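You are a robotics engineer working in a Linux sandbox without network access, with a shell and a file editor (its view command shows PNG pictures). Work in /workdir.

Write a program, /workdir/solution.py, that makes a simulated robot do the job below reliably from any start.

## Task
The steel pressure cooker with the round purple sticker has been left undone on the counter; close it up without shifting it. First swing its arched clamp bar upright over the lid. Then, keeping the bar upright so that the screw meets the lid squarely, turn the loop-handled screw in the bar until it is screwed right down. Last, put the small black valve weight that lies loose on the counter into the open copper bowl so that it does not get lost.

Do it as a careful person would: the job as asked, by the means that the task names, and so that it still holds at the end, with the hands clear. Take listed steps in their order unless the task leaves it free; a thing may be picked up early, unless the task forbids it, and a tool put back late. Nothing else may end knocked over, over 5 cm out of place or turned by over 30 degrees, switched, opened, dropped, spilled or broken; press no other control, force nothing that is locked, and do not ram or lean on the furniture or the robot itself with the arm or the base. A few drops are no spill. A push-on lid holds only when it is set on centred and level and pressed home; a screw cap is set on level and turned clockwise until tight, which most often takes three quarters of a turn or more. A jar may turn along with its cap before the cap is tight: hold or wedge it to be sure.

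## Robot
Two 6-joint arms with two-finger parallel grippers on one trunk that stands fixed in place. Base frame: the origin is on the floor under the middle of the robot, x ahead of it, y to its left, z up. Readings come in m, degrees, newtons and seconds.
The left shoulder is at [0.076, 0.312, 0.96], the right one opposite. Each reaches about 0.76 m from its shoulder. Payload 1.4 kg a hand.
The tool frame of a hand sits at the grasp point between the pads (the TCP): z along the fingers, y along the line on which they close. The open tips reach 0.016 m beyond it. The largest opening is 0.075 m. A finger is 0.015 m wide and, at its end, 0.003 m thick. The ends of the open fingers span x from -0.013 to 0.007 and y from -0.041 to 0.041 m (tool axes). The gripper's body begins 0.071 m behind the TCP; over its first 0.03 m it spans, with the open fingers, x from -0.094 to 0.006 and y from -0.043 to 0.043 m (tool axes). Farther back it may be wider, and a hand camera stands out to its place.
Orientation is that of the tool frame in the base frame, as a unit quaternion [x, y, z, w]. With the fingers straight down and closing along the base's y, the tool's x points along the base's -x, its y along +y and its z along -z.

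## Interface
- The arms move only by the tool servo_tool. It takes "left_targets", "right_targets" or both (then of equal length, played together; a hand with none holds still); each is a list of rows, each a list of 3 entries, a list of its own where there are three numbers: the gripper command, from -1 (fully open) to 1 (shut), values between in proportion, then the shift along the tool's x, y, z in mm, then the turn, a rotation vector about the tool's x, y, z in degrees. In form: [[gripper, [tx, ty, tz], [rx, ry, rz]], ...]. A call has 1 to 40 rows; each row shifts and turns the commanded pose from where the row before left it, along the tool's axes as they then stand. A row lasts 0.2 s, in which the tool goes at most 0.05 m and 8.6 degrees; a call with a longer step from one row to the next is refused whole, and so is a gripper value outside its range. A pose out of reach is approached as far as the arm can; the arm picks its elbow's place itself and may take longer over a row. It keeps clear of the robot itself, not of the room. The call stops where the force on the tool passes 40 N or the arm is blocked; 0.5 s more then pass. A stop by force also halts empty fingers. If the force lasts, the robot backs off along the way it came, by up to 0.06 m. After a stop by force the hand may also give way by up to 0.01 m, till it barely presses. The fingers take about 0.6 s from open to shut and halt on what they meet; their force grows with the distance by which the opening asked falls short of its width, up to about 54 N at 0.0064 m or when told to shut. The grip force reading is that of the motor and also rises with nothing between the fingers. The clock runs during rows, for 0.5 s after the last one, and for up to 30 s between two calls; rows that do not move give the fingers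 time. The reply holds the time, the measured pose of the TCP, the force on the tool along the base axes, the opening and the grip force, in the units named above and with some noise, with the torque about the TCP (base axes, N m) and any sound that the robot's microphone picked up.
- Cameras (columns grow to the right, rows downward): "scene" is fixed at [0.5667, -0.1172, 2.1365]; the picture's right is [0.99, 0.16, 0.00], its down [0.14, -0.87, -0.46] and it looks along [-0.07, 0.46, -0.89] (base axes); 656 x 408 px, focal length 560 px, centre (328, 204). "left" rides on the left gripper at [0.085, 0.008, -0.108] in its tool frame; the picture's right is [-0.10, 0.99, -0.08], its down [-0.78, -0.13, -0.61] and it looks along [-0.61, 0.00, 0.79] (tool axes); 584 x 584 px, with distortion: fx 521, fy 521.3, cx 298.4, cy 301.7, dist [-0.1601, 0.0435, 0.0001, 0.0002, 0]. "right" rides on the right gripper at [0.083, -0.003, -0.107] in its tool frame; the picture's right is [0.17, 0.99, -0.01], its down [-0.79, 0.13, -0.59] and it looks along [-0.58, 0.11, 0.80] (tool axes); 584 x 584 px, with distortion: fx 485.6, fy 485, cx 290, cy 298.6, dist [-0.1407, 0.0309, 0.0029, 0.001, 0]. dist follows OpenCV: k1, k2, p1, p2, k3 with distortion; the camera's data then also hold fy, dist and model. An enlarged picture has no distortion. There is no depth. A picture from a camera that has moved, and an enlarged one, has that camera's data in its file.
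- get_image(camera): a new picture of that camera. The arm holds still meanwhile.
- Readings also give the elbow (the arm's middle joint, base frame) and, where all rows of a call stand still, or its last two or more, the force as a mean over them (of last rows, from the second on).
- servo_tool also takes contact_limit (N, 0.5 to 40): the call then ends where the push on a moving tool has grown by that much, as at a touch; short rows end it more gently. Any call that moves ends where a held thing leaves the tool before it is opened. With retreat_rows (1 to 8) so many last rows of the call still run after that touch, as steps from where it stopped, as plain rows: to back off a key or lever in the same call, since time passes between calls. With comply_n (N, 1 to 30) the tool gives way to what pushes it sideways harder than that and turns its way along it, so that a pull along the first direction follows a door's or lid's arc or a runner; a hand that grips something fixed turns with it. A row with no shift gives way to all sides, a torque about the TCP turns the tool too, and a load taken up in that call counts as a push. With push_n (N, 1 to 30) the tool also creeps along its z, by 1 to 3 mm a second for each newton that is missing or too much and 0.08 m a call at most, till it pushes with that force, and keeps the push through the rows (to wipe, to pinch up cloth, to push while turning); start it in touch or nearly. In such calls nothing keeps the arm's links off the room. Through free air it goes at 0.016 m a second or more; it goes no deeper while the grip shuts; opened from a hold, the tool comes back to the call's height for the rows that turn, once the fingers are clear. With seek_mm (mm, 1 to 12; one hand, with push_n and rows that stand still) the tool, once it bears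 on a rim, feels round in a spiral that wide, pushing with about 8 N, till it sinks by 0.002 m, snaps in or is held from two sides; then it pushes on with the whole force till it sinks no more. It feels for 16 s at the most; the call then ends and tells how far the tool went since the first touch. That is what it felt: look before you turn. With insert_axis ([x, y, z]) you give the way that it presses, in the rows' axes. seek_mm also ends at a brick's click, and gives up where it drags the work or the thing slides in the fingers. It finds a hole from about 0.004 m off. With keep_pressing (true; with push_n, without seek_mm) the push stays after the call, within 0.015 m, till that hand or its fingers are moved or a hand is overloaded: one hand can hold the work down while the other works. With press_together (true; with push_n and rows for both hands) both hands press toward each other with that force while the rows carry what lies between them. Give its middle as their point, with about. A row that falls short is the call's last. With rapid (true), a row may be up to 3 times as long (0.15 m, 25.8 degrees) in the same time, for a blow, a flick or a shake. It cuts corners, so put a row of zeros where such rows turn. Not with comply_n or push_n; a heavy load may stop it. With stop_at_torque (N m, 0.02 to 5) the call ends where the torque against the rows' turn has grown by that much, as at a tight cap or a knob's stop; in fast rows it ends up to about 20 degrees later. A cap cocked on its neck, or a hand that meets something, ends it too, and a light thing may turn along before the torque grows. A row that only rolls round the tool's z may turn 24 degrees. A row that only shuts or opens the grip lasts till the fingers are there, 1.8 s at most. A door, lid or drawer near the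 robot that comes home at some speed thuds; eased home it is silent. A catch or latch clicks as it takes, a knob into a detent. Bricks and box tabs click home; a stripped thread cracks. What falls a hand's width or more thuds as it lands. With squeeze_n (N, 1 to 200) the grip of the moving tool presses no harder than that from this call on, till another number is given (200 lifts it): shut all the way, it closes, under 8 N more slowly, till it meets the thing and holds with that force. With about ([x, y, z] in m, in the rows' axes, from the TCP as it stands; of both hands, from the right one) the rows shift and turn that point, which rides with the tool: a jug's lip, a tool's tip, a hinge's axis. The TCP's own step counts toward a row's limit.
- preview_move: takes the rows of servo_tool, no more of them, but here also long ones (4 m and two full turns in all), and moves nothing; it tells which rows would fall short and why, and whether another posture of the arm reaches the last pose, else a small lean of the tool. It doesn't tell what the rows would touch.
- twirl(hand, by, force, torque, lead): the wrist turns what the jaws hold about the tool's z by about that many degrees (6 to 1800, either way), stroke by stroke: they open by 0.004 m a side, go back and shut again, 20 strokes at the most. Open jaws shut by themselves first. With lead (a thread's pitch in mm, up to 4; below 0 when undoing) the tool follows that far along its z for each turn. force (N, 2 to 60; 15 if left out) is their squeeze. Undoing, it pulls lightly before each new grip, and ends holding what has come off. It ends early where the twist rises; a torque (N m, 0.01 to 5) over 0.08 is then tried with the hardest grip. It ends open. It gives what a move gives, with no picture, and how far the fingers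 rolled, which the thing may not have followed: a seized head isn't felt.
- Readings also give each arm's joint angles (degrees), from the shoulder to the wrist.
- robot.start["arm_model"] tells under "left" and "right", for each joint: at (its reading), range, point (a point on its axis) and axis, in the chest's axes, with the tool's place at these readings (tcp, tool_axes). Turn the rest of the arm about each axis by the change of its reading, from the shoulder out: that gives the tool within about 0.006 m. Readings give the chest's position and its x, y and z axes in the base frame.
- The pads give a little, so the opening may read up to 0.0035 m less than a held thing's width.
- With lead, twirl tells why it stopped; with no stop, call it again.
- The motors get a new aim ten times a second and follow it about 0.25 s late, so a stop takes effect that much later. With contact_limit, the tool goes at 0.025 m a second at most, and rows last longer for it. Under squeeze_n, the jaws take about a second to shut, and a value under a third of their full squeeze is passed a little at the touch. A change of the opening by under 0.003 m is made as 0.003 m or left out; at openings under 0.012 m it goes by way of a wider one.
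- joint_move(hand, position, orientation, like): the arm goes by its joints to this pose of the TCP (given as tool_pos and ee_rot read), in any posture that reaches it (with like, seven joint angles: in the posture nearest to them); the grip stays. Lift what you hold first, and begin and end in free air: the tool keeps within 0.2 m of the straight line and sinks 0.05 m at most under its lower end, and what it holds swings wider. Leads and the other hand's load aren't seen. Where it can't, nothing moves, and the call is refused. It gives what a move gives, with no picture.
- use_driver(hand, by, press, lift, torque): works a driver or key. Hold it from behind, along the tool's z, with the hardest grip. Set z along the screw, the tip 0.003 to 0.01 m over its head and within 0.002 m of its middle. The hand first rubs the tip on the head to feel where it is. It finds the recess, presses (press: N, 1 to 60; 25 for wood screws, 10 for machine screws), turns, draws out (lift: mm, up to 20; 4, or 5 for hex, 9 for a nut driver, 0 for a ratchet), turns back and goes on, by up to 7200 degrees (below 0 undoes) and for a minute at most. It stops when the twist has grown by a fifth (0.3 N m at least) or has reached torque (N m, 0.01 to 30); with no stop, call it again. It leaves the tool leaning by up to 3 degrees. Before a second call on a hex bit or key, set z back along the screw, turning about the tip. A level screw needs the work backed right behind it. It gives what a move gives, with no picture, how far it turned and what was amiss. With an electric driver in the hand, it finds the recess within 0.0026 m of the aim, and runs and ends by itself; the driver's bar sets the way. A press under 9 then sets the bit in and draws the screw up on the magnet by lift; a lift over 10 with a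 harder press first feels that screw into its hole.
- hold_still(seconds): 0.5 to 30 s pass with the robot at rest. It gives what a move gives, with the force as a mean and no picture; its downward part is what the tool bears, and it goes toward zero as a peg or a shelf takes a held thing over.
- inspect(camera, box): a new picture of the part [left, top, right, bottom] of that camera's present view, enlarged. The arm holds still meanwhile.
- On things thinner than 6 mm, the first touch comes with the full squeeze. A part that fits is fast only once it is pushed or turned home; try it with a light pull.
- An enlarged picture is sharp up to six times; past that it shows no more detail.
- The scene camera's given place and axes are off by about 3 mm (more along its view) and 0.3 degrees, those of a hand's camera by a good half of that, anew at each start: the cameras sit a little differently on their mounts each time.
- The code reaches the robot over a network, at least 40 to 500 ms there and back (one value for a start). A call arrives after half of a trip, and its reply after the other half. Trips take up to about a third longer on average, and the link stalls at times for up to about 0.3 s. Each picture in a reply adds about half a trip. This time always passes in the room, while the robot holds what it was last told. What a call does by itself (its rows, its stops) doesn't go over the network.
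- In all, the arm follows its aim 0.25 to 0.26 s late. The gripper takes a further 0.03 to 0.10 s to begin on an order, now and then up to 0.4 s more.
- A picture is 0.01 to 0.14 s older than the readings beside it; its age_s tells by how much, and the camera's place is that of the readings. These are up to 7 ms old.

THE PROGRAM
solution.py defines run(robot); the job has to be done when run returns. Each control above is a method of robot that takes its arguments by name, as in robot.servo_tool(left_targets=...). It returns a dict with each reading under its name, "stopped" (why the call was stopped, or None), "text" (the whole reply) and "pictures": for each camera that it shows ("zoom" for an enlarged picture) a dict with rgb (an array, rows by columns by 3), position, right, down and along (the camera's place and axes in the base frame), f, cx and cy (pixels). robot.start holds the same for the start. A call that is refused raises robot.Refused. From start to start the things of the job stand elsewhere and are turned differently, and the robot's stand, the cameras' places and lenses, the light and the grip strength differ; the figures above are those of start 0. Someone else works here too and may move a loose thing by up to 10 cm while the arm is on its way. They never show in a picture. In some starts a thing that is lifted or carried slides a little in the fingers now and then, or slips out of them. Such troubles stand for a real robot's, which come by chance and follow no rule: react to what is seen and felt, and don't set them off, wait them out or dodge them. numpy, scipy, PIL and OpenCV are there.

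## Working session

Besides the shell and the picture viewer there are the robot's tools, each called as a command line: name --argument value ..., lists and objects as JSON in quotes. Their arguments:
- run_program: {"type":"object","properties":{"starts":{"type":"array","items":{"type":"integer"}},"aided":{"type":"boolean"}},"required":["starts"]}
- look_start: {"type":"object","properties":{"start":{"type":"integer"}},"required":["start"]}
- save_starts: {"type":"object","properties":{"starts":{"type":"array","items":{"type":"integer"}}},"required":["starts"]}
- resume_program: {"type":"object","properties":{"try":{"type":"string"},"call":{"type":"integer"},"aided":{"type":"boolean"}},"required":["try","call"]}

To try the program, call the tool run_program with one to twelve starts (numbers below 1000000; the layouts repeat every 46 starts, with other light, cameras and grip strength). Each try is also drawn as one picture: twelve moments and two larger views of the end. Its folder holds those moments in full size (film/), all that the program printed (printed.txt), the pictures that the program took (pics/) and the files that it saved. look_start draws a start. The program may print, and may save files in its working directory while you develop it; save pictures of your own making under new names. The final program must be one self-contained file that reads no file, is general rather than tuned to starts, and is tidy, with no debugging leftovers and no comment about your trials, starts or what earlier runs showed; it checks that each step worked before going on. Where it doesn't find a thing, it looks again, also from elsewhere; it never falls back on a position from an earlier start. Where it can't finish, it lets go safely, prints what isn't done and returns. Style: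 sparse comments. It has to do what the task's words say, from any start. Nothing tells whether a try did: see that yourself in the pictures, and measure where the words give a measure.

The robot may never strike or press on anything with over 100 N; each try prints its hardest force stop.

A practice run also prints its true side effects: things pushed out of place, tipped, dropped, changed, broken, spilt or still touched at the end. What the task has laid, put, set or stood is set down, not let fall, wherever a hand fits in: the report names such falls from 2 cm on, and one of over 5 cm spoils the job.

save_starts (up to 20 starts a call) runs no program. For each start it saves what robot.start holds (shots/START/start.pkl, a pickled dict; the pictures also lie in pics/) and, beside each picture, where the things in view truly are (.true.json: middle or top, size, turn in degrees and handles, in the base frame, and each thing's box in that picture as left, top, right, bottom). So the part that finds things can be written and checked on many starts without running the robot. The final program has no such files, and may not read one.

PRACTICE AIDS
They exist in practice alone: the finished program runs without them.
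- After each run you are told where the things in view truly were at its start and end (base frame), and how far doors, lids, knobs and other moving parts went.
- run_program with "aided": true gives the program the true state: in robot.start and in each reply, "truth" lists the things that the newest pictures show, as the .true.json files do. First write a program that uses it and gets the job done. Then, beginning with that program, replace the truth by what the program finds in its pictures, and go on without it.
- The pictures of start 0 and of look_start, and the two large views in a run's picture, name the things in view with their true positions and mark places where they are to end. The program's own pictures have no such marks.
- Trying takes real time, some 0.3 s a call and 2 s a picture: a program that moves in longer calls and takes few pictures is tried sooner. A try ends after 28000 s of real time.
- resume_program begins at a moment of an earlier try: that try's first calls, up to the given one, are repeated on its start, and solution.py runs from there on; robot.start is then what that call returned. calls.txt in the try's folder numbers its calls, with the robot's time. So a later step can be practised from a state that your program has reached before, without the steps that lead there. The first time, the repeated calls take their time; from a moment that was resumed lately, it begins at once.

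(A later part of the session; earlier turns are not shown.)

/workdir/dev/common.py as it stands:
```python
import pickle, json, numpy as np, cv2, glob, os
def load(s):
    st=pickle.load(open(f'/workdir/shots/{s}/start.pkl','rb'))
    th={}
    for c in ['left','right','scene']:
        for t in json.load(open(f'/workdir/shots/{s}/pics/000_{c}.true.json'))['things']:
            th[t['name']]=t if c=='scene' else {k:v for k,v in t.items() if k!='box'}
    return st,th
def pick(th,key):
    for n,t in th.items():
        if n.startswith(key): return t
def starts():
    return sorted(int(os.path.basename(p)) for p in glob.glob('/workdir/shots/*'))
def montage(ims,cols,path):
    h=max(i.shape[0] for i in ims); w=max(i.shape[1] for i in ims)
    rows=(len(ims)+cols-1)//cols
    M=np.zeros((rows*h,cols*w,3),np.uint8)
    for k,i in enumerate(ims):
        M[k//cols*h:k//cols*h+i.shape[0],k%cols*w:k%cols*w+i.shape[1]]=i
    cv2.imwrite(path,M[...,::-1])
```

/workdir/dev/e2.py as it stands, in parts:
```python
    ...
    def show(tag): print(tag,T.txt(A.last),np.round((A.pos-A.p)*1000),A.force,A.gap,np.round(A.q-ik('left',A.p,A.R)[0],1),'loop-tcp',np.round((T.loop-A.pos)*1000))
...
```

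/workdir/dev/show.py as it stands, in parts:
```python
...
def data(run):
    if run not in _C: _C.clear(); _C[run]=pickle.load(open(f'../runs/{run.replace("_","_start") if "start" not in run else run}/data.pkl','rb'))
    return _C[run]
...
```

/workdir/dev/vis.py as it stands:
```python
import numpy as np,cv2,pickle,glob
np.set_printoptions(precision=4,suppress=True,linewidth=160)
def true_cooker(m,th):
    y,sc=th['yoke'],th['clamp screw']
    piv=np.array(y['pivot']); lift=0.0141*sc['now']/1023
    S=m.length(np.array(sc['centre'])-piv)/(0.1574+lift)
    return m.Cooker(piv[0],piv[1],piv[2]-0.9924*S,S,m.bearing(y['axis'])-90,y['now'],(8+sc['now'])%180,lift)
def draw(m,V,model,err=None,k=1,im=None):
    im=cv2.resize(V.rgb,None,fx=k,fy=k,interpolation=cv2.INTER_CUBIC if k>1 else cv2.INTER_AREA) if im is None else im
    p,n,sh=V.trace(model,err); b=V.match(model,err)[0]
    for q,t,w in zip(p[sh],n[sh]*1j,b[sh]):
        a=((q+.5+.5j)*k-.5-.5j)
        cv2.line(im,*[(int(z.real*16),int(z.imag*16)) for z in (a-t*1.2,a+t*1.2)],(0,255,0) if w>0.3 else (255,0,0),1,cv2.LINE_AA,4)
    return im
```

```bash
cd /workdir/dev; cat src/c_view* src/z_spy* show.py lg.py ed.py mk.sh
```

```text
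# ---------------------------------------------------------------- pictures

EDGE_LEVEL = 0.035


class View:
    """A pinhole picture with its edges. A hand's camera also knows the TCP that it rides on."""

    def __init__(self, rgb, eye, axes, focal, centre, tcp=None):
        self.rgb, self.eye, self.axes, self.focal, self.centre, self.tcp = rgb, eye, axes, focal, centre, tcp
        tones = cv2.GaussianBlur(np.log(rgb.astype(np.float32) + 25), (0, 0), 0.9)
        tones = tones @ np.float32([[0.33, 1, 0.5], [0.33, 0, -1], [0.33, -1, 0.5]])
        slope = (cv2.Sobel(tones, -1, 1, 0) + 1j * cv2.Sobel(tones, -1, 0, 1)) / 8
        self.edges = (slope**2).sum(-1).astype(np.complex64)
        self.clear = np.pad(np.ones(np.subtract(self.edges.shape, 6), bool), 3)

    @classmethod
    def of(cls, picture, tcp=None):
        rgb, focal, centre = np.asarray(picture["rgb"], np.uint8), picture["f"], (picture["cx"], picture["cy"])
        if "dist" in picture:
            lens = lens_matrix(focal, centre)
            lens[1, 1], focal, centre = picture["fy"], 0.65 * focal, 0.7 * np.array(centre)
            maps = cv2.initUndistortRectifyMap(lens, np.array(picture["dist"], float), None, lens_matrix(focal, centre),
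                                               [int(0.7 * n) for n in rgb.shape[1::-1]], cv2.CV_32FC1)
            rgb = cv2.remap(cv2.GaussianBlur(rgb, (0, 0), 0.6), *maps, cv2.INTER_LINEAR, borderMode=cv2.BORDER_REPLICATE)
        axes = np.column_stack([picture[key] for key in ("right", "down", "along")])
        return cls(rgb, np.array(picture["position"], float), axes, focal, centre, tcp)

    def from_above(self, middle, half_size, pixel):
        """The same picture as a camera would take it that looks straight down."""
        axes, focal = np.diag([1.0, -1, -1]), (self.eye[2] - middle[2]) / pixel
        centre = (np.array(half_size) - ((middle - self.eye) @ axes)[:2]) / pixel
        warp = lens_matrix(focal, centre) @ axes @ self.axes @ np.linalg.inv(lens_matrix(self.focal, self.centre))
        rgb = cv2.warpPerspective(self.rgb, warp, [int(2 * h / pixel) for h in half_size],
                                  flags=cv2.INTER_CUBIC, borderMode=cv2.BORDER_REPLICATE)
        return View(rgb, self.eye, axes, focal, centre)

    def place(self, error):
        """The camera's true place, given the shift and turn by which the hand's readings are off."""
        if self.tcp is None or error is None:
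            return self.eye, self.axes
        spin = turn(error[3:], 1)
        return self.tcp + error[:3] + spin @ (self.eye - self.tcp), spin @ self.axes

    def project(self, points, error=None):
        """Pixels, as column + 1j * row."""
        eye, axes = self.place(error)
        x, y, z = ((points - eye) @ axes).T
        return complex(*self.centre) + self.focal * (x + 1j * y) / np.maximum(z, 1e-3)

    def on_level(self, pixel, height, error=None):
        eye, axes = self.place(error)
        offset = (pixel - complex(*self.centre)) / self.focal
        ray = axes @ [offset.real, offset.imag, 1]
        return eye + ray * (height - eye[2]) / ray[2]

    def at(self, image, pixels):
        rows, columns = self.clear.shape
        return image[np.int32(np.clip(pixels.imag + 0.5, 0, rows - 1)), np.int32(np.clip(pixels.real + 0.5, 0, columns - 1))]

    def hide(self, points):
        pixels, mask = self.project(points), np.zeros(self.clear.shape, np.uint8)
        cv2.fillConvexPoly(mask, cv2.convexHull(np.int32(np.clip(np.c_[pixels.real, pixels.imag], -9e3, 9e3))), 1)
        self.clear &= cv2.dilate(mask, np.ones((11, 11))) == 0
        self.edges *= self.clear

    def trace(self, model, error=None):
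        """The model's outline in the picture, and its normals."""
        points, tangents, facing = model.outline(self.place(error)[0])
        pixels = self.project(points, error)
        along = self.project(points + 1e-4 * tangents, error) - pixels
        return pixels, 1j * along / (abs(along) + 1e-12), facing & self.at(self.clear, pixels)

    def contrast(self, pixels, normals, offsets):
        at = pixels[:, None] + normals[:, None] * offsets
        edges = cv2.remap(self.edges[..., None].view(np.float32), np.float32(at.real), np.float32(at.imag),
                          cv2.INTER_LINEAR).view(np.complex64)[..., 0]
        return np.maximum((edges * normals[:, None].conj()**2).real - 0.6 * abs(edges), 0) * 2.5

    def match(self, model, error=None):
        """How well an edge backs each point of the outline, from 0 to 1."""
        pixels, normals, shown = self.trace(model, error)
        return self.nearby_edges(pixels, normals, 1.2)[1] * shown, shown

    def nearby_edges(self, pixels, normals, width):
        offsets = np.linspace(-3, 3, 31) * width
        contrast = self.contrast(pixels, normals, offsets)
        middle = contrast[:, 1:-1]
        peaks = (middle >= contrast[:, :-2]) & (middle > contrast[:, 2:])
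        odds = peaks * middle / (middle + EDGE_LEVEL**2) * np.exp(-0.5 * (offsets[1:-1] / width)**2)
        return odds @ offsets[1:-1] / (odds.sum(1) + 1e-9), odds.max(1)

    def directions(self, blur):
        field = self.edges / (abs(self.edges) + EDGE_LEVEL**2)
        return cv2.GaussianBlur(field[..., None].view(np.float32), (0, 0), blur).view(np.complex64)[..., 0]

    def agreement(self, field, model, error=None):
        pixels, normals, shown = self.trace(model, error)
        return (self.at(field, pixels) / normals**2).real @ shown / np.sqrt(shown.sum() + 10)

    def likeliest(self, field, models, count, differ):
        ranked, kept = sorted(models, key=lambda model: -self.agreement(field, model)), []
        while ranked and len(kept) < count:
            kept.append(ranked[0])
            ranked = [model for model in ranked if differ(model, kept[-1])]
        return kept

    def best_shift(self, field, model, error, reach):
        """The shift in the picture, within reach pixels, that lays the outline along the most edges."""
        pixels, normals, shown = self.trace(model, error)
        padded, size = np.pad(field, reach), 2 * reach + 1
        score = np.zeros((reach + 1, reach + 1))
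        for pixel, normal in zip(np.round(pixels[shown]), normals[shown].astype(np.complex64)):
            row, column = int(pixel.imag), int(pixel.real)
            score += (padded[row:row + size:2, column:column + size:2] / normal**2).real
        row, column = np.unravel_index(score.argmax(), score.shape)
        return score.max(), complex(2 * column - reach, 2 * row - reach)

    def circles(self, radii, count):
        """The best round outlines, as (pixel, radius, roundness)."""
        field, scores = self.directions(0.5), []
        for radius in radii:
            span = np.arange(-int(radius) - 3, int(radius) + 4)
            grid = span + 1j * span[:, None]
            ring = np.exp(-(abs(grid) - radius)**2)
            ring = ring / ring.sum() * np.exp(2j * np.angle(grid))
            scores.append(cv2.filter2D(field.real, -1, ring.real) + cv2.filter2D(field.imag, -1, ring.imag))
        best, which = np.max(scores, 0), np.argmax(scores, 0)
        rows, columns = np.nonzero(best == cv2.dilate(best, np.ones((7, 7))))
        return [(columns[i] + 1j * rows[i], radii[which[rows[i], columns[i]]], best[rows[i], columns[i]])
                for i in np.argsort(-best[rows, columns])[:count]]


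def lens_matrix(focal, centre):
    return np.array([[focal, 0, centre[0]], [0, focal, centre[1]], [0, 0, 1]], float)


def box_around(picture, middle, radius):
    x, y, depth = ((middle - picture["position"]) @ picture[key] for key in ("right", "down", "along"))
    size, scale = np.shape(picture["rgb"])[1::-1], picture["f"] / max(depth, 0.05)
    half = min(radius * scale, min(size) / 2)
    centre = np.clip([picture["cx"] + x * scale, picture["cy"] + y * scale], half, np.subtract(size, half))
    return [int(edge) for edge in np.r_[centre - half, centre + half]]


def refine(model, spread, views, error=NO_ERROR, error_spread=NO_ERROR, likely_error=NO_ERROR):
    """Draw a model's outline onto the edges; the spreads tell how freely each number may change."""
    first, spread = np.r_[model, likely_error], np.r_[spread, error_spread]
    steps = np.diag(spread)[spread > 0]
    change = (np.r_[model, error] - first)[spread > 0] / spread[spread > 0]

    def split(values):
        return type(model)(*values[:-6]), values[-6:]

    for width in (3, 2.5, 2, 2, 1.5, 1.5, 1, 1):
        values = first + change @ steps
        normal, pull = np.eye(len(steps)), -change
        for view in views:
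            pixels, normals, shown = view.trace(*split(values))
            gaps, trust = view.nearby_edges(pixels, normals, width)
            slopes = np.array([((view.trace(*split(values + 0.01 * step))[0] - pixels) * normals.conj()).real * 100
                               for step in steps])
            weighted = slopes * trust * shown / (3 * width)**2
            normal, pull = normal + weighted @ slopes.T, pull + weighted @ gaps
        change = change + np.linalg.solve(normal, pull)
    return split(first + change @ steps)


def support(model, view, error=None):
    backed, shown = view.match(model, error)
    return backed.sum() / max(shown.sum(), 0.3 * len(shown))


def best_fit(models, spread, view, reach, keep=3):
    """The best of these guesses, each slid over the fixed camera's picture."""
    field, ranked = view.directions(1.5), []
    for model in models:
        score, shift = view.best_shift(field, model, None, reach)
        middle = model.middle
        x, y, _ = view.on_level(view.project(middle) + shift, middle[2]) - middle
        ranked.append((score, model._replace(x=model.x + x, y=model.y + y)))
    fits = [refine(model, spread, [view])[0] for _, model in sorted(ranked)[-keep:]]
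    return max(fits, key=lambda model: support(model, view))


def hand_error(model, view, likely, spread):
    """How far the hand's readings are off, from where its camera sees a thing whose place is known."""
    field, ranked = view.directions(1.5), []
    depth = (model.middle - view.eye) @ view.axes[:, 2]
    reach = int(view.focal * np.hypot(3.5 * spread[0] / depth, 2.5 * np.radians(spread[3])))
    for draw in np.random.default_rng(0).normal(size=(60, 6)):
        error = likely + draw * spread
        for stage in range(2):
            if stage == 0:
                shift = view.project(model.middle, likely) - view.project(model.middle, error)
            else:
                score, shift = view.best_shift(field, model, error, reach)
            error[:3] -= view.axes @ [shift.real, shift.imag, 0] * depth / view.focal
        ranked.append((score, tuple(error)))
    guesses = [likely] + [error for _, error in sorted(ranked)[-8:]]
    fits = [refine(model, np.zeros(len(model)), [view], error, spread, likely)[1] for error in guesses]
    return max(fits, key=lambda error: support(model, view, error) - 0.002 * length((error - likely) / spread)**2)


def ring(middle, radius, count=40):
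    angles = np.arange(count) * 360 / count
    return middle + radius * heading(angles), heading(angles + 90), np.ones(count, bool)


def rod(knots, spacing=0.004):
    """Points and tangents along a rod in the y-z plane; a knot is y, z and the half widths in and across that plane."""
    rows = resample(np.c_[np.zeros(len(knots)), knots], spacing)
    return np.c_[(rows[1:] + rows[:-1]) / 2, unit(np.diff(rows[:, :3], axis=0))]


def rod_outline(rods, origin, frame, scale, eye):
    middle, tangents = origin + scale * rods[:, :3] @ frame.T, rods[:, 5:] @ frame.T
    aside = np.cross(tangents, unit(middle - eye))
    facing, aside = length(aside) > 0.35, unit(aside)
    across = (aside @ frame[:, 0])**2
    aside *= scale * np.sqrt(rods[:, 3]**2 * (1 - across) + rods[:, 4]**2 * across)[:, None]
    return np.r_[middle + aside, middle - aside], np.r_[tangents, tangents], np.r_[facing, facing]


def joined(*outlines):
    return [np.concatenate(parts) for parts in zip(*outlines)]




import pickle, time as _time, sys as _sys
LOG=open('log.txt','w')
def log(*a): print(*a,file=LOG,flush=True)
def r1(v,k=1000): return np.round(np.array(v)*k).astype(int).tolist()
class Spy:
    def __init__(s,robot):
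        s.r=robot; s.start=robot.start; s.Refused=robot.Refused; s.th={}; s.pics=[]; s.n=0; s.stack=[]; s.job=None; s.t=0; s.note(robot.start,{}); s.c0=s.cooker()
    def note(s,r,kw):
        for t in r.get('truth',[]):
            for k in ('yoke','clamp screw','pressure cooker valve','copper weighing'):
                if t['name'].startswith(k): s.th[k.replace(' weighing','')]=dict(t,n=s.n)
        s.t=r.get('time',s.t)
        if 'left_tool_pos' in r: s.reading={k:v for k,v in r.items() if k.endswith(('tool_pos','ee_rot','gap'))}
        for k,p in r.get('pictures',{}).items():
            j=s.job
            s.pics.append(dict(tag='/'.join(s.stack),n=s.n,name=k,camera=kw.get('camera'),cam=p,truth=dict(s.th),reading=s.reading,cooker=j and j.cooker and tuple(j.cooker),bowl=j and j.bowl and tuple(j.bowl),arms=j and {a.side:(a.error,a.doubt,a.gap) for a in j.arms.values()}))
    def __getattr__(s,n):
        def f(**kw):
            r=getattr(s.r,n)(**kw); s.n+=1; s.note(r,kw)
            if r.get('stopped') or 'out of reach' in r['text']: t=r['stopped'] or r['text'][r['text'].index('out of reach'):].split('\n')[0][48:]; log('STOP',s.n,t[:100])
            return r
        return f
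    def cooker(s):
        if 'yoke' not in s.th or 'clamp screw' not in s.th: return None
        y,sc=s.th['yoke'],s.th['clamp screw']; piv=np.array(y['pivot']); lift=0.0141*sc['now']/1023; S=length(np.array(sc['centre'])-piv)/(0.1574+lift)
        return Cooker(piv[0],piv[1],piv[2]-0.9924*S,S,bearing(y['axis'])-90,y['now'],8+sc['now'],lift)
    def txt(s):
        c=s.cooker()
        return '%.0f/%.0f/%.0fmm/%.0f'%(c.tilt,c.loop-8,length(c.hinge-s.c0.hinge)*1000,wrap(c.yaw-s.c0.yaw)) if c else ''
def _wrap(name):
    old=getattr(Job,name)
    def f(self,*a,**k):
        S=self.robot; S.job=self; S.stack.append(name); out='EXC'
        try: out=old(self,*a,**k); return out
        except Failed as e: out='FAILED '+str(e); raise
        finally:
            S.stack.pop(); c=self.cooker; arm=a[0] if a and isinstance(a[0],Arm) else None; t=''
            if name=='watch' and c: t='seen %.1f/%.0f(lift%+.0f) true %s'%(c.tilt,c.unscrewed,100*np.diff(sorted([0,*self.evidence.values()]))[-1],S.txt()); S.pics[-1]['after']=tuple(c)
            if name in('watch','align') and arm: t+=' err %s %s'%(r1(arm.error[:3]),r1(arm.error[3:],10))
            if name in('watch','align') or name[:4]=='spot': t+=' sup %.2f'%LAST[0]
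            if name=='align': S.pics[-1].update(model=(type(a[1]).__name__,tuple(a[1])),result=arm.error); t+=' '+type(a[1]).__name__+(' UNSEEN' if out is None else '')
            if name[:4]=='spot' and isinstance(out,tuple): S.pics[-1].update(model=(type(out).__name__,tuple(out)),result=None); t+=' %s'%np.round(out,3).tolist()
            if name=='spot_weight': w=S.th.get('pressure cooker valve',{}); t+=' true %s %s'%(w.get('centre'),w.get('tilt'))
            if name in('travel','pick','place','pull'): t+=' %s %s gap %.1f'%(arm.side,r1(solve_arm(arm.side,*arm.reading)[0],1),arm.gap*1000)
            if name=='plan_fetch': t+=' %s %.0f'%(arm.side,out[0])
            if name=='stroke': t+=' skew %.0f'%wrap(c.yaw+180-bearing(a[1]@WEDGE[:,2]))
            if not (name=='align' and S.stack[-1]=='watch'): log(' '*len(S.stack)+name,S.n,t,out if isinstance(out,(str,bool,np.bool_)) else '')
    setattr(Job,name,f)
for _n in list(vars(Job)):
    if not _n.startswith('_') and _n not in('room','zoom','look','view_of','persist','best_arm','check_upright','seated','count_turns','close_in','search','withdraw') and callable(getattr(Job,_n)): _wrap(_n)
LAST=[0]; _support=support
def support(*a): LAST[0]=_support(*a); return LAST[0]
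_fs=fingertip_shift
def fingertip_shift(*a):
    s=_fs(*a)
    if s.any(): log('STOP',0,'   TIP',r1(s))
    return s
_send=Arm.send; SENT=[]
def _sd(self,rows,**k):
    aim=self.aim
    try: return _send(self,rows,**k)
    finally: SENT.append(dict(n=self.robot.n,tag='/'.join(self.robot.stack),side=self.side,aim=aim,reading=self.reading,joints=self.joints,gap=self.gap,error=self.error,lead=self.lead,grip=self.grip))
Arm.send=_sd
_run=run
ATTEMPTS=OPT.get('attempts',3)
if OPT.get('collect'):
    _stow=Job.stow_weight
    def _sw(self):
        if not hasattr(self,'collected'):
            self.collected=self.withdraw(); self.robot.stack.append('collect')
            for g in weight_guesses(self.look('scene'),self.cooker)[:6]: self.zoom('scene',g.middle,0.09); self.robot.pics[-1]['guess']=tuple(g)
            self.robot.stack.pop()
        _stow(self)
    Job.stow_weight=_sw
if OPT.get('swing'): Job.turn_screw=lambda self:None
if OPT.get('noweight'): Job.stow_weight=lambda self:None
def run(robot):
    S=Spy(robot)
    try: _run(S)
    finally:
        pickle.dump(S.pics,open('data.pkl','wb')); pickle.dump(SENT,open('sent.pkl','wb')); print('END',S.txt(),'cpu %.0f'%_time.process_time())
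# show.py run:call[:x] ... draws the saved pictures with the model held at that time
import build,sys
from vis import *
from common import montage
m=build.load('a_geom','b_arm','c_view','d_model','e_find','f_plan','g_job')
def reading(d,k): return np.array(d['reading'][k+'_tool_pos']),m.Rotation.from_quat(d['reading'][k+'_ee_rot']).as_matrix()
def view(d):
    k=d.get('camera') or d['name']; hand=k in m.SIDES
    V=m.View.of(d['cam'],reading(d,k)[0] if hand else None)
    if hand:
        for part in m.hand_parts(reading(d,k),d['reading'][k+'_finger_gap'])[:3]: V.hide(part)
    else:
        for k,(e,_,g) in (d['arms'] or {}).items():
            p,R=reading(d,k)
            for part in m.hand_parts((p+e[:3],m.turn(e[3:],1)@R),0)[2:]: V.hide(part)
    return V
_C={}
def data(run):
    if run not in _C: _C.clear(); _C[run]=pickle.load(open(f'../runs/{run.replace("_","_start") if "start" not in run else run}/data.pkl','rb'))
    return _C[run]
if __name__=='__main__':
    ims=[]
    for a in sys.argv[1:]:
        run,ns=a.split(':'); D=data(run)
        for n in map(int,ns.split(',')):
            i=[k for k,d in enumerate(D) if d['n']<=n][-1]; d=D[i]; V=view(d); k=400/V.rgb.shape[0]
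            if 'model' in d: im=draw(m,V,getattr(m,d['model'][0])(*d['model'][1]),d['result'],k)
            elif 'after' in d: im=draw(m,V,m.Cooker(*d['after']),None,k)
            elif d['name']=='zoom' and ('watch' in d['tag'] or 'find_cooker' in d['tag']) and D[min(i+1,len(D)-1)]['cooker']: im=draw(m,V,m.Cooker(*D[min(i+1,len(D)-1)]['cooker']),None,k)
            else: im=cv2.resize(V.rgb,None,fx=k,fy=k)
            if d['name']=='zoom': im=im[:,im.shape[1]//2-200:im.shape[1]//2+200].copy()
            if d['name']=='scene': im=cv2.resize(im,(400,250),interpolation=cv2.INTER_AREA)
            cv2.putText(im,'%s:%d'%(run,d['n']),(2,14),0,.5,(255,255,0)); ims.append(im)
    montage(ims,min(4,len(ims)),'../tmp/a.png')
# lg.py run... : compact trace of true state per look
import sys,re,glob
for a in sys.argv[1:]:
    for p in sorted(glob.glob('/workdir/runs/%s/log.txt'%(a.replace('_','_start') if '_' in a else a+'_*'))):
        o=[]; last=None; lifts=[]; wrong=0
        for l in open(p):
            w=l.split(); k=re.search(r'seen (\S+)/(\S+)\(lift(\S+)\) true (\S*)',l)
            if k:
                t=(k[4] if '/' in k[4] else '%.0f/%s/0mm/0'%(float(k[1]),k[2])).replace('-0','0').replace('mm','').split('/')
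                if 'err' in l: lifts.append(int(k[3])); wrong+=abs(int(k[2])-int(t[1]))>8
                s=(t[0],t[2],t[3])
                if s!=last: o.append('%s:%s'%(w[1],'/'.join(t)))
                last=s
            if w[0] in('swing_bar','stroke'): o.append('|')
            if 'FAILED' in l and 'FAILED' not in ''.join(o[-1:]) or 'UNSEEN' in l or 'STOP' in l: o.append('<%s %s %s>'%(w[0],w[1],l[l.find('FAILED'):][:60].strip() if 'FAILED' in l else 'UNSEEN' if 'UNSEEN' in l else l[9:70].strip()))
        print(p.split('/')[-2],' '.join(o),'LIFT',lifts[-1:],'wrong',wrong)
def sub(f,a,b):
    s=open(f'src/{f}.py').read(); assert s.count(a)==1,(f,a,s.count(a)); open(f'src/{f}.py','w').write(s.replace(a,b))
def cut(f,a,b,new):
    s=open(f'src/{f}.py').read(); i=s.index(a); j=s.index(b,i) if b else len(s); open(f'src/{f}.py','w').write(s[:i]+new+s[j:])
#!/bin/bash
# mk.sh final | mk.sh "swing=1,squeeze=3"
cd /workdir/dev; cat src/{a_geom,b_arm,c_view,d_model,e_find,f_plan,g_job}.py > ../solution.py
[ "$1" = final ] || { echo "OPT=dict($1)"; cat src/z_spy.py; } >> ../solution.py
python3 -m py_compile ../solution.py && wc -l ../solution.py
```

```bash
cd /workdir/dev; grep -n "close_cooker" -A45 ../runs/019_start51/log.txt | head -60; cat src/a_geom.py src/b_arm.py
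```

```text
52:close_cooker 203  
53-travel 204  left [33, -45, 110, 49, 90, 1] gap 6.2 
54- spot_bowl 214  sup 0.70 [0.621, 0.105, 0.83, 0.922, -0.004, -0.015] 
55- spot_weight 219  sup 0.40 true [0.675, -0.04, 0.831] 0 
56- spot_weight 225  sup 0.30 true [0.675, -0.04, 0.831] 0 
57-  spot_weight 230  sup 0.24 true [0.675, -0.04, 0.831] 0 
58- spot_by_hand 230  sup 0.24 
59- spot_weight 237  sup 0.36 true [0.675, -0.04, 0.831] 0 
60-  spot_weight 242  sup 0.32 true [0.675, -0.04, 0.831] 0 
61- spot_by_hand 242  sup 0.32 
62- spot_weight 249  sup 0.29 true [0.675, -0.04, 0.831] 0 
63-  spot_weight 253  sup 0.47 true [0.675, -0.04, 0.831] 0 
64- spot_by_hand 253  sup 0.47 
65- spot_weight 260  sup 0.30 true [0.675, -0.04, 0.831] 0 
66-  spot_weight 262  sup 0.27 true [0.675, -0.04, 0.831] 0 
67- spot_by_hand 262  sup 0.27 
68- spot_weight 269  sup 0.30 true [0.675, -0.04, 0.831] 0 
69-  spot_weight 274  sup 0.17 true [0.675, -0.04, 0.831] 0 
70- spot_by_hand 274  sup 0.17 
71- spot_weight 281  sup 0.29 true [0.675, -0.04, 0.831] 0 
72-  spot_weight 286  sup 0.32 true [0.675, -0.04, 0.831] 0 
73- spot_by_hand 286  sup 0.32 
74- spot_weight 293  sup 0.29 true [0.675, -0.04, 0.831] 0 
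75-  spot_weight 298  sup 0.17 true [0.675, -0.04, 0.831] 0 
76- spot_by_hand 298  sup 0.17 
77- spot_weight 305  sup 0.30 true [0.675, -0.04, 0.831] 0 
78-  spot_weight 310  sup 0.29 true [0.675, -0.04, 0.831] 0 
79- spot_by_hand 310  sup 0.29 
80- spot_weight 317  sup 0.29 true [0.675, -0.04, 0.831] 0 
81-  spot_weight 322  sup 0.36 true [0.675, -0.04, 0.831] 0 
82- spot_by_hand 322  sup 0.36 
83- spot_weight 329  sup 0.29 true [0.675, -0.04, 0.831] 0 
84-  spot_weight 334  sup 0.21 true [0.675, -0.04, 0.831] 0 
85- spot_by_hand 334  sup 0.21 
86- spot_weight 341  sup 0.30 true [0.675, -0.04, 0.831] 0 
87-  spot_weight 346  sup 0.28 true [0.675, -0.04, 0.831] 0 
88- spot_by_hand 346  sup 0.28 
89- spot_weight 353  sup 0.29 true [0.675, -0.04, 0.831] 0 
90-  spot_weight 358  sup 0.37 true [0.675, -0.04, 0.831] 0 
91- spot_by_hand 358  sup 0.37 
92-stow_weight 359  FAILED the weight is not in sight
93- spot_bowl 361  sup 0.71 [0.621, 0.105, 0.83, 0.922, -0.0, -0.016] 
94- spot_weight 366  sup 0.29 true [0.675, -0.04, 0.831] 0 
95- spot_weight 372  sup 0.29 true [0.675, -0.04, 0.831] 0 
96-  spot_weight 377  sup 0.29 true [0.675, -0.04, 0.831] 0 
97- spot_by_hand 377  sup 0.29 
"""Close the pressure cooker and put its valve weight into the copper bowl."""
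from collections import Counter
from contextlib import suppress
from itertools import product
from typing import NamedTuple

import cv2
import numpy as np
from scipy.ndimage import gaussian_filter1d
from scipy.optimize import minimize
from scipy.spatial import ConvexHull
from scipy.spatial.distance import cdist
from scipy.spatial.transform import Rotation

X, Y, UP = np.eye(3)
SIDES = {"left": 1, "right": -1}


class Failed(Exception):
    pass


# ---------------------------------------------------------------- geometry

def unit(v):
    v = np.asarray(v, float)
    return v / np.maximum(np.linalg.norm(v, axis=-1, keepdims=True), 1e-12)


def length(v):
    return np.linalg.norm(v, axis=-1)


def turn(axis, degrees):
    return cv2.Rodrigues(axis * np.radians(degrees))[0]


def heading(degrees):
    a = np.radians(degrees)
    return np.stack([np.cos(a), np.sin(a), np.zeros_like(a)], -1)


def bearing(v):
    return np.degrees(np.arctan2(v[1], v[0]))


def wrap(angle, period=360):
    return (angle + period / 2) % period - period / 2


def attitude(yaw, pitch, roll=0):
    """Tool axes for fingers that point along yaw and dip by pitch."""
    return turn(UP, yaw) @ turn(Y, 90 + pitch) @ turn(UP, roll)


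def backed_off(pose, distance):
    return pose[0] - distance * pose[1][:, 2], pose[1]


def raised(pose, height):
    return pose[0] + height * UP, pose[1]


def between(start, end, step, angle):
    """Poses on the straight way from start to end."""
    shift, spin = end[0] - start[0], Rotation.from_matrix(start[1].T @ end[1]).as_rotvec(degrees=True)
    count = int(np.ceil(max(length(shift) / step, length(spin) / angle, 1)))
    return [(start[0] + part * shift, start[1] @ turn(spin, part)) for part in np.arange(1, count + 1) / count]


def resample(points, spacing):
    points = np.asarray(points, float)
    run = np.r_[0, np.cumsum(length(np.diff(points[:, :3], axis=0)))]
    at = np.linspace(0, run[-1], max(2, int(run[-1] / spacing) + 1))
    return np.column_stack([np.interp(at, run, column) for column in points.T])


def shortfall(value, wanted, tolerated):
    return (max(0, wanted - value) / tolerated)**2


def cheapest(cost, *ranges):
    """The lowest cost on a grid, polished by a local search, and where it lies."""
    steps = np.diag([values[1] - values[0] for values in ranges]) / 2
    results = [minimize(lambda x: cost(*x), start, method="Nelder-Mead",
                        options=dict(initial_simplex=np.r_[[start], start + steps], maxfev=200))
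               for start in sorted(product(*ranges), key=lambda x: cost(*x))[:3]]
    best = min(results, key=lambda result: result.fun)
    return best.fun, best.x


# ---------------------------------------------------------------- arms

JOINT_LOW = np.array([-148, -88, 2, -88, 2, -118])
JOINT_HIGH = np.array([173, 118, 175, 88, 178, 118])
UPPER_ARM, FOREARM, WRIST_LINK, ELBOW_CRANK = 0.264, 0.2522, 0.074, 13.76
WRIST_TO_TCP = np.array([0.044, 0, 0.1663])
TIP = np.array([0.001, 0, 0.016])
MAX_GAP = 0.075
FOLDED = [-45, 110, 50, 90, 0]
NO_ERROR = np.zeros(6)
ERROR_SPREAD = np.array([0.009, 0.009, 0.009, 2.2, 2.2, 2.2])


def arm_root(side):
    return np.array([0.06, 0.3 * SIDES[side], 0.96])


def solve_arm(side, pos, axes):
    """Joint angles for a tool pose, and the reach that is left over."""
    sign = SIDES[side]
    wrist = pos - axes @ WRIST_TO_TCP - arm_root(side)
    swing = bearing(wrist)
    ahead, across, fingers = heading(swing), heading(swing + 90), axes[:, 2]
    dip = np.arctan2(fingers @ ahead, fingers[2]) % (2 * np.pi)
    yaw = np.degrees(np.arcsin(np.clip(fingers @ across, -1, 1)))
    unrolled = ahead * np.cos(dip) - UP * np.sin(dip)
    roll = np.degrees(np.arctan2(-unrolled @ axes[:, 1], unrolled @ axes[:, 0]))
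    out = wrist @ ahead - 0.02 - WRIST_LINK * np.sin(dip)
    high = wrist[2] - WRIST_LINK * np.cos(dip)
    span = np.hypot(out, high)
    bend = np.arccos(np.clip((span**2 - UPPER_ARM**2 - FOREARM**2) / (2 * UPPER_ARM * FOREARM), -1, 0.99))
    shoulder = np.degrees(np.arctan2(out, high)
                          - np.arctan2(FOREARM * np.sin(bend), UPPER_ARM + FOREARM * np.cos(bend)))
    elbow = np.degrees(bend) + ELBOW_CRANK
    joints = [-sign * swing, shoulder, elbow, np.degrees(dip) - shoulder - elbow, 90 + sign * yaw, -sign * roll]
    return np.array(joints), UPPER_ARM + FOREARM - span


def place_arm(side, joints):
    """The tool pose at these joint angles, and the arm's corners from the shoulder to the wrist."""
    sign = SIDES[side]
    plane, dip = turn(UP, -sign * joints[0]), sum(joints[1:4])
    links = (UPPER_ARM, joints[1]), (FOREARM, joints[1] + joints[2] - ELBOW_CRANK), (WRIST_LINK, dip)
    corners = arm_root(side) + np.cumsum([0.02 * X] + [size * turn(Y, a)[:, 2] for size, a in links], 0) @ plane.T
    axes = plane @ turn(Y, dip) @ turn(X, sign * (90 - joints[4])) @ turn(UP, -sign * joints[5])
    return (corners[-1] + axes @ WRIST_TO_TCP, axes), corners


def reachable(side, poses, spare=0.004, margin=4):
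    for pos, axes in poses:
        joints, left_over = solve_arm(side, pos, axes)
        if left_over < spare or np.any(joints < JOINT_LOW + margin) or np.any(joints > JOINT_HIGH - margin):
            return False
    return True


def nearest_pose(side, pos, axes):
    for _ in range(4):
        (reached, axes), _ = place_arm(side, np.clip(solve_arm(side, pos, axes)[0], JOINT_LOW, JOINT_HIGH))
    return reached, axes


def joint_route(side, postures):
    return [place_arm(side, joints)[0] for start, end in zip(postures, postures[1:])
            for joints in np.linspace(start, end, int(np.abs(end - start).max() / 4) + 2)[1:]]


def arm_points(side, pose):
    return resample(place_arm(side, solve_arm(side, *pose)[0])[1], 0.03)


FINGER = np.vstack([resample(edge, 0.005) for edge in (
    [(0.006, 0, 0.016), (0.007, 0, -0.07)],
    [(0.006, 0.003, 0.016), (0.007, 0.008, 0), (0.007, 0.017, -0.03), (0.007, 0.036, -0.066)],
    [(-0.004, 0, 0.016), (-0.04, 0, -0.04), (-0.09, 0, -0.064)],
    [(-0.004, 0.003, 0.016), (-0.04, 0.015, -0.04), (-0.09, 0.015, -0.064)])])
PALM = np.array(list(product(np.linspace(-0.094, 0.006, 6), np.linspace(-0.045, 0.045, 6), (-0.071, -0.1))))
BARREL = np.array([(-0.044, 0, z) + 0.032 * heading(a) for a in range(0, 360, 45) for z in (-0.13, -0.165, -0.2)])
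CUBE = np.array(list(product((-1, 0, 1), repeat=3)))
CAMERA = np.r_[0.012 * CUBE @ turn(Y, 38) + (0.093, 0, -0.118), resample([(0, 0, -0.12), (0.08, 0, -0.12)], 0.015)]
BODY, BALL = np.vstack([PALM, BARREL, CAMERA]), unit(CUBE)


def finger_points(gap):
    finger = FINGER + Y * gap / 2
    return np.r_[finger, finger * (1, -1, 1)]


def hand_points(gap):
    return np.r_[finger_points(gap), BODY]


def hand_parts(pose, gap):
    """The fingers and the hand's body, each as a convex cloud of points."""
    return [pose[0] + part @ pose[1].T for part in (*np.split(finger_points(gap), 2), PALM, BARREL)]


class Arm:
    """One arm. Its readings are off by error (a shift and a turn), and its soft joints trail their aim by lead."""

    def __init__(self, robot, side):
        self.robot, self.side = robot, side
        self.read(robot.start)
        self.aim, self.grip = self.reading, -1.0
        self.error, self.doubt, self.lead = NO_ERROR, 1.0, np.zeros(3)

    def read(self, reply):
        self.reading = (np.array(reply[f"{self.side}_tool_pos"]),
                        Rotation.from_quat(reply[f"{self.side}_ee_rot"]).as_matrix())
        self.gap, self.joints = reply[f"{self.side}_finger_gap"], list(reply[f"{self.side}_joint angles"])

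    def truly(self, pose):
        return pose[0] + self.error[:3], turn(self.error[3:], 1) @ pose[1]

    def as_read(self, pose):
        return pose[0] - self.error[:3], turn(self.error[3:], -1) @ pose[1]

    @property
    def pose(self):
        return self.truly(self.reading)

    @property
    def posture(self):
        return solve_arm(self.side, *self.aim)[0]

    @property
    def holding(self):
        return self.grip == 1 and self.gap > 0.003

    def reaches(self, poses, spare=0.006, margin=4):
        return reachable(self.side, map(self.as_read, poses), spare, margin)

    def strain(self, pose):
        """A cost that grows as the pose nears the end of the arm's reach or of a joint's range."""
        joints, left_over = solve_arm(self.side, *self.as_read(pose))
        margin = np.minimum(joints - JOINT_LOW, JOINT_HIGH - joints).min()
        return shortfall(left_over, 0.025, 0.012) + shortfall(left_over, 0.005, 0.002) + shortfall(margin, 10, 2)

    def anchor(self):
        """Rows are steps from an aim that the robot doesn't tell; a move by the joints sets that aim."""
        pos, axes = self.aim
        with suppress(self.robot.Refused):
            self.read(self.robot.joint_move(hand=self.side, position=pos.tolist(), like=self.joints,
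                                            orientation=Rotation.from_matrix(axes).as_quat().tolist()))

    def send(self, rows, **options):
        """Tells whether the rows were run to their end."""
        reply = self.robot.servo_tool(**{f"{self.side}_targets": rows}, **options)
        self.read(reply)
        if not reply["stopped"] and "out of reach" not in reply["text"]:
            return True
        self.aim = self.reading
        if reply["stopped"]:
            self.lead = np.zeros(3)
            raise Failed(reply["stopped"])
        return False

    def follow(self, poses, step=0.035):
        goals = [(pos + self.lead, axes) for pos, axes in map(self.as_read, poses)]
        while goals:
            aims = [self.aim]
            for goal in goals:
                for pose in between(aims[-1], goal, step, 7):
                    aims += between(aims[-1], nearest_pose(self.side, *pose), 0.045, 8)
            rows = [[self.grip, ((end[0] - start[0]) @ start[1] * 1000).tolist(),
                     Rotation.from_matrix(start[1].T @ end[1]).as_rotvec(degrees=True).tolist()]
                    for start, end in zip(aims, aims[1:])]
            self.aim = aims[-1]
            if all(self.send(rows[first:first + 40]) for first in range(0, len(rows), 40)):
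                return
            del goals[:1 + np.argmin([length(pos - self.reading[0]) for pos, _ in goals])]

    def take(self, *postures):
        self.lead, self.doubt = np.zeros(3), 1.0
        self.follow(map(self.truly, joint_route(self.side, np.array([self.posture, *postures]))))

    def track(self, poses, step=0.006):
        for pose in poses:
            self.follow([pose], step)
            self.lead = np.clip(0.2 * self.lead + 0.8 * (self.aim[0] - self.reading[0]), -0.014, 0.014)

    def settle(self, pose, step=0.008):
        for _ in range(4):
            self.track([pose], step)
            if length(self.pose[0] - pose[0]) < 0.0025:
                break

    def jaws(self, gap, squeeze=200):
        self.grip = float(1 - 2 * gap / MAX_GAP)
        for _ in range(3):
            with suppress(Failed):
                self.send([[self.grip, [0, 0, 0], [0, 0, 0]]] * 2, squeeze_n=squeeze)
                return
```

```bash
cd /workdir/dev; python3 - <<'E'
import show
D=show.data('019_51')
for d in D:
    if 204<d['n']<300: print(d['n'],d['name'],d['camera'],end=' | ')
E
python3 show.py 019_51:215,216,226,238,250,261,270,282; cat src/f_plan.py
```

```text
206 scene scene | 207 zoom scene | 208 zoom scene | 209 zoom scene | 210 zoom scene | 211 zoom scene | 212 zoom scene | 213 scene scene | 214 zoom scene | 215 scene scene | 216 zoom scene | 217 zoom scene | 218 zoom scene | 219 zoom scene | 221 scene scene | 222 zoom scene | 223 zoom scene | 224 zoom scene | 225 zoom scene | 226 left left | 227 zoom left | 228 zoom left | 229 zoom left | 230 zoom left | 233 scene scene | 234 zoom scene | 235 zoom scene | 236 zoom scene | 237 zoom scene | 238 left left | 239 zoom left | 240 zoom left | 241 zoom left | 242 zoom left | 245 scene scene | 246 zoom scene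 | 247 zoom scene | 248 zoom scene | 249 zoom scene | 250 left left | 251 zoom left | 252 zoom left | 253 zoom left | 256 scene scene | 257 zoom scene | 258 zoom scene | 259 zoom scene | 260 zoom scene | 261 left left | 262 zoom left | 265 scene scene | 266 zoom scene | 267 zoom scene | 268 zoom scene | 269 zoom scene | 270 left left | 271 zoom left | 272 zoom left | 273 zoom left | 274 zoom left | 277 scene scene | 278 zoom scene | 279 zoom scene | 280 zoom scene | 281 zoom scene | 282 left left | 283 zoom left | 284 zoom left | 285 zoom left | 286 zoom left | 289 scene scene | 290 zoom scene | 291 zoom scene | 292 zoom scene | 293 zoom scene | 294 right right | 295 zoom right | 296 zoom right | 297 zoom right | 298 zoom right | # ---------------------------------------------------------------- planning

STAND_OFF, SINK = 0.085, 0.005
PUSH_GAP = 0.006
PUSH_RADIUS = 0.029
STROKE_END = 140
WEDGE = turn(Y, 15)


def swing_pose(cooker, height, tilt, way, slant):
    """The fingers hold the screw at this height, coming from the given way, slant degrees off its axis."""
    axes = cooker.frame(tilt) @ attitude(way, 90 - slant)
    return cooker.point(height, tilt) - 0.007 * axes[:, 2], axes


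def approach(pose):
    return [pose, backed_off(pose, STAND_OFF)]


def swing_options(side, cooker, usable):
    """Holds on the boss (in the loop's plane) and on the spindle (across it), cheapest first."""
    straight = bearing(cooker.hinge - arm_root(side)) - cooker.yaw
    options = []
    for on_boss in (True, False):
        height = BOSS_HEIGHT + cooker.lift - (0 if on_boss else 0.021)
        ways = cooker.loop + np.array([0, 180]) + (90 if on_boss else 0)
        slants = range(-30, 91, 10) if on_boss else range(60, 101, 10)
        starts = [s for s in product(ways, range(-36, 37, 12), slants)
                  if usable(approach(swing_pose(cooker, height, cooker.tilt, s[0] + s[1], s[2])))]
        ends = [e for e in product(range(-45, 46, 5), range(60, 111, 3))
                if usable([swing_pose(cooker, height, 0, straight + e[0], e[1])])]
        for (way, skew, slant), (yaw, last_slant) in product(starts, ends):
            twist, slip = wrap(straight + yaw - way - skew), last_slant - slant
            cost = abs(twist) + 0.5 * abs(slip) + 0.02 * yaw**2
            if on_boss and skew + twist < 30:
                cost += 0.1 * skew**2
            elif not on_boss and abs(skew + twist) < 40:
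                cost += 0.02 * (skew**2 + (skew + twist)**2 + (slant - 90)**2)
            else:
                continue
            options.append((cost, height, way + skew, twist, slant, slip))
    return sorted(options)


def plan_swing(arm, cooker):
    """The cost of the best hold, the opening that it needs, and the hand's pose for each tilt of the bar."""
    for spare, margin, room, penalty in ((0.018, 10, 0.022, 0), (0.01, 7, 0.014, 20), (0.003, 4, 0.007, 50),
                                         (-0.015, 2, 0.007, 100)):
        def usable(poses):
            bodies = (pos + BODY @ axes.T for pos, axes in poses)
            return arm.reaches(poses, spare, margin) and all(
                min(cooker.pot_clearance(body), body[:, 2].min() - cooker.counter) > room for body in bodies)

        for cost, height, way, twist, slant, slip in swing_options(arm.side, cooker, usable)[:600]:
            def pose_at(seen, tilt):
                done = 1 - tilt / cooker.tilt
                return swing_pose(seen, height, tilt, way + done * twist, slant + done * slip)

            if usable([pose_at(cooker, tilt) for tilt in np.linspace(0, cooker.tilt, 12)]):
                return cost + penalty, 0.07 if height > BOSS_HEIGHT + cooker.lift - 0.01 else 0.028, pose_at
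    return np.inf, None, None


def stroke_point(angle, radius):
    """The fingertip's place (ahead, left) on its clockwise way round the screw; 0 degrees is nearest the robot."""
    if angle < -20:
        return np.array([np.interp(angle, [-60, -20], [-0.015, -0.94 * radius]),
                         radius * (1.3 * np.radians(angle + 20) - 0.34)])
    return radius * heading(180 - angle)[:2]


def push_pose(cooker, axes, point):
    ahead = turn(UP, bearing(axes @ WEDGE[:, 2]))
    return cooker.point(LOOP_HEIGHT + cooker.lift) + ahead[:, :2] @ point - axes @ TIP, axes


def plan_push(arm, cooker):
    """Tool axes whose pushes on the loop press the bar against its stop, with their cost."""
    points = [stroke_point(angle, PUSH_RADIUS * cooker.scale) for angle in (STROKE_END, 90, -70)]
    upright = cooker._replace(tilt=0)

    def axes_for(skew, pitch, roll):
        return attitude(cooker.yaw + 180 - skew, pitch, roll) @ WEDGE.T

    def cost(skew, pitch, roll):
        poses = [push_pose(cooker, axes_for(skew, pitch, roll), point) for point in points]
        room = min(upright.clearance(pos - cooker.lift * UP + BODY @ axes.T) for pos, axes in poses)
        return (max(arm.strain(pose) for pose in poses) + shortfall(room, 0.02, 0.005)
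                + ((skew - 38) / 15)**2 + ((pitch - 8) / 12)**2 + ((roll + 60) / 20)**2)

    value, best = cheapest(cost, range(-30, 51, 20), (-12, 0, 12), (-60, -80))
    return value, axes_for(*best)


HOLD = np.array([0, 0, 0.008])
PICK_GAP, RELEASE_GAP = 0.044, 0.032
COST_LIMIT = 300


def crowding(cooker, side, pose, gap):
    room = min(cooker.clearance(pose[0] + hand_points(gap)[::2] @ pose[1].T),
               cooker.clearance(arm_points(side, pose)) - 0.035)
    return shortfall(room, 0.028, 0.004) + shortfall(room, 0.008, 0.0005)


def plan_release(arm, bowl, cooker):
    """The pose that holds the weight lowest in the bowl, with its cost."""
    points = np.r_[hand_points(RELEASE_GAP) - HOLD, BALL * 0.009]
    straight = bearing(bowl.middle - arm_root(arm.side))

    def pose_for(yaw, pitch, roll, offset):
        axes, spot = attitude(straight + yaw, pitch, roll), bowl.middle + offset * bowl.scale * heading(straight)
        return spot - bowl.headroom(spot + points @ axes.T, 0.002) * UP - axes @ HOLD, axes

    def cost(yaw, pitch, roll, offset):
        pos, axes = pose = pose_for(yaw, pitch, roll, offset)
        fall = (pos + axes @ HOLD)[2] - bowl.floor - 0.013
        return (arm.strain(pose) + crowding(cooker, arm.side, pose, RELEASE_GAP) + (fall / 0.006)**2
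                + (offset / 0.024)**6 + (roll / 10)**2 + (yaw / 40)**2 + ((pitch - 60) / 40)**2)

    value, best = cheapest(cost, (0, -25, 25), range(10, 71, 6), (0, -35, 35), (-0.025, 0))
    return value, pose_for(*best)


def low_pose(axes, spot, point, gap, bowl):
    """The pose that brings a point of the hand as near down to the spot as there is room, and the height left."""
    room = min(bowl.headroom(spot + (finger_points(gap) - point) @ axes.T, 0),
               bowl.headroom(spot + (BODY - point) @ axes.T, 0.007), 0)
    return (spot - room * UP - axes @ point, axes), -room


def hover(pose, part=1.0):
    return raised(backed_off(pose, 0.065 * part), 0.008 * part)


def plan_pick(arm, weight, bowl, cooker, release):
    """The pose that pinches the weight, as level and as like the pose of release as may be, with its cost."""
    spot = 0.6 * weight.middle + 0.4 * weight.head
    straight = bearing(spot - arm_root(arm.side))

    def pose_for(yaw, pitch, roll):
        return low_pose(attitude(straight + yaw, pitch, roll), spot, HOLD, 0.036, bowl)

    def cost(yaw, pitch, roll):
        pose, high = pose_for(yaw, pitch, roll)
        slope = abs(pose[1][2, 1])
        return (max(arm.strain(p) + crowding(cooker, arm.side, p, PICK_GAP) for p in (pose, hover(pose)))
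                + (high / 0.002)**2 + (slope / 0.25)**2 + (slope / 0.45)**10 + (yaw / 40)**2
                + length(pose[1][2] - release[1][2])**2)

    value, best = cheapest(cost, (0, -15, 15, -40, 40), range(30, 91, 10), range(-45, 46, 15))
    return value, pose_for(*best)[0]


def plan_pull(arm, weight, bowl, cooker):
    """Where the shut fingers hook over a weight that is too far off to pinch, and where they draw it to."""
    away = (weight.middle - arm_root(arm.side))[:2]
    reaches = 0.02, 0.02 - np.clip(length(away) - 0.64, 0.04, 0.1)

    def poses_for(yaw, pitch, roll):
        axes, ahead = attitude(bearing(away) + yaw, pitch, roll), heading(bearing(away) + yaw)
        return zip(*(low_pose(axes, weight.middle + reach * ahead, TIP, 0, bowl) for reach in reaches))

    def cost(yaw, pitch, roll):
        poses, highs = poses_for(yaw, pitch, roll)
        return (max(arm.strain(p) + crowding(cooker, arm.side, p, 0) for p in (*poses, raised(poses[0], 0.03)))
                + (max(highs) / 0.0015)**2 + ((pitch - 30) / 10)**2 + ((abs(roll) - 90) / 25)**2 + (yaw / 20)**2 + 12)

    value, best = cheapest(cost, (0, -20, 20), range(16, 41, 6), (-90, -50, 50, 90))
    return value, next(poses_for(*best))
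```

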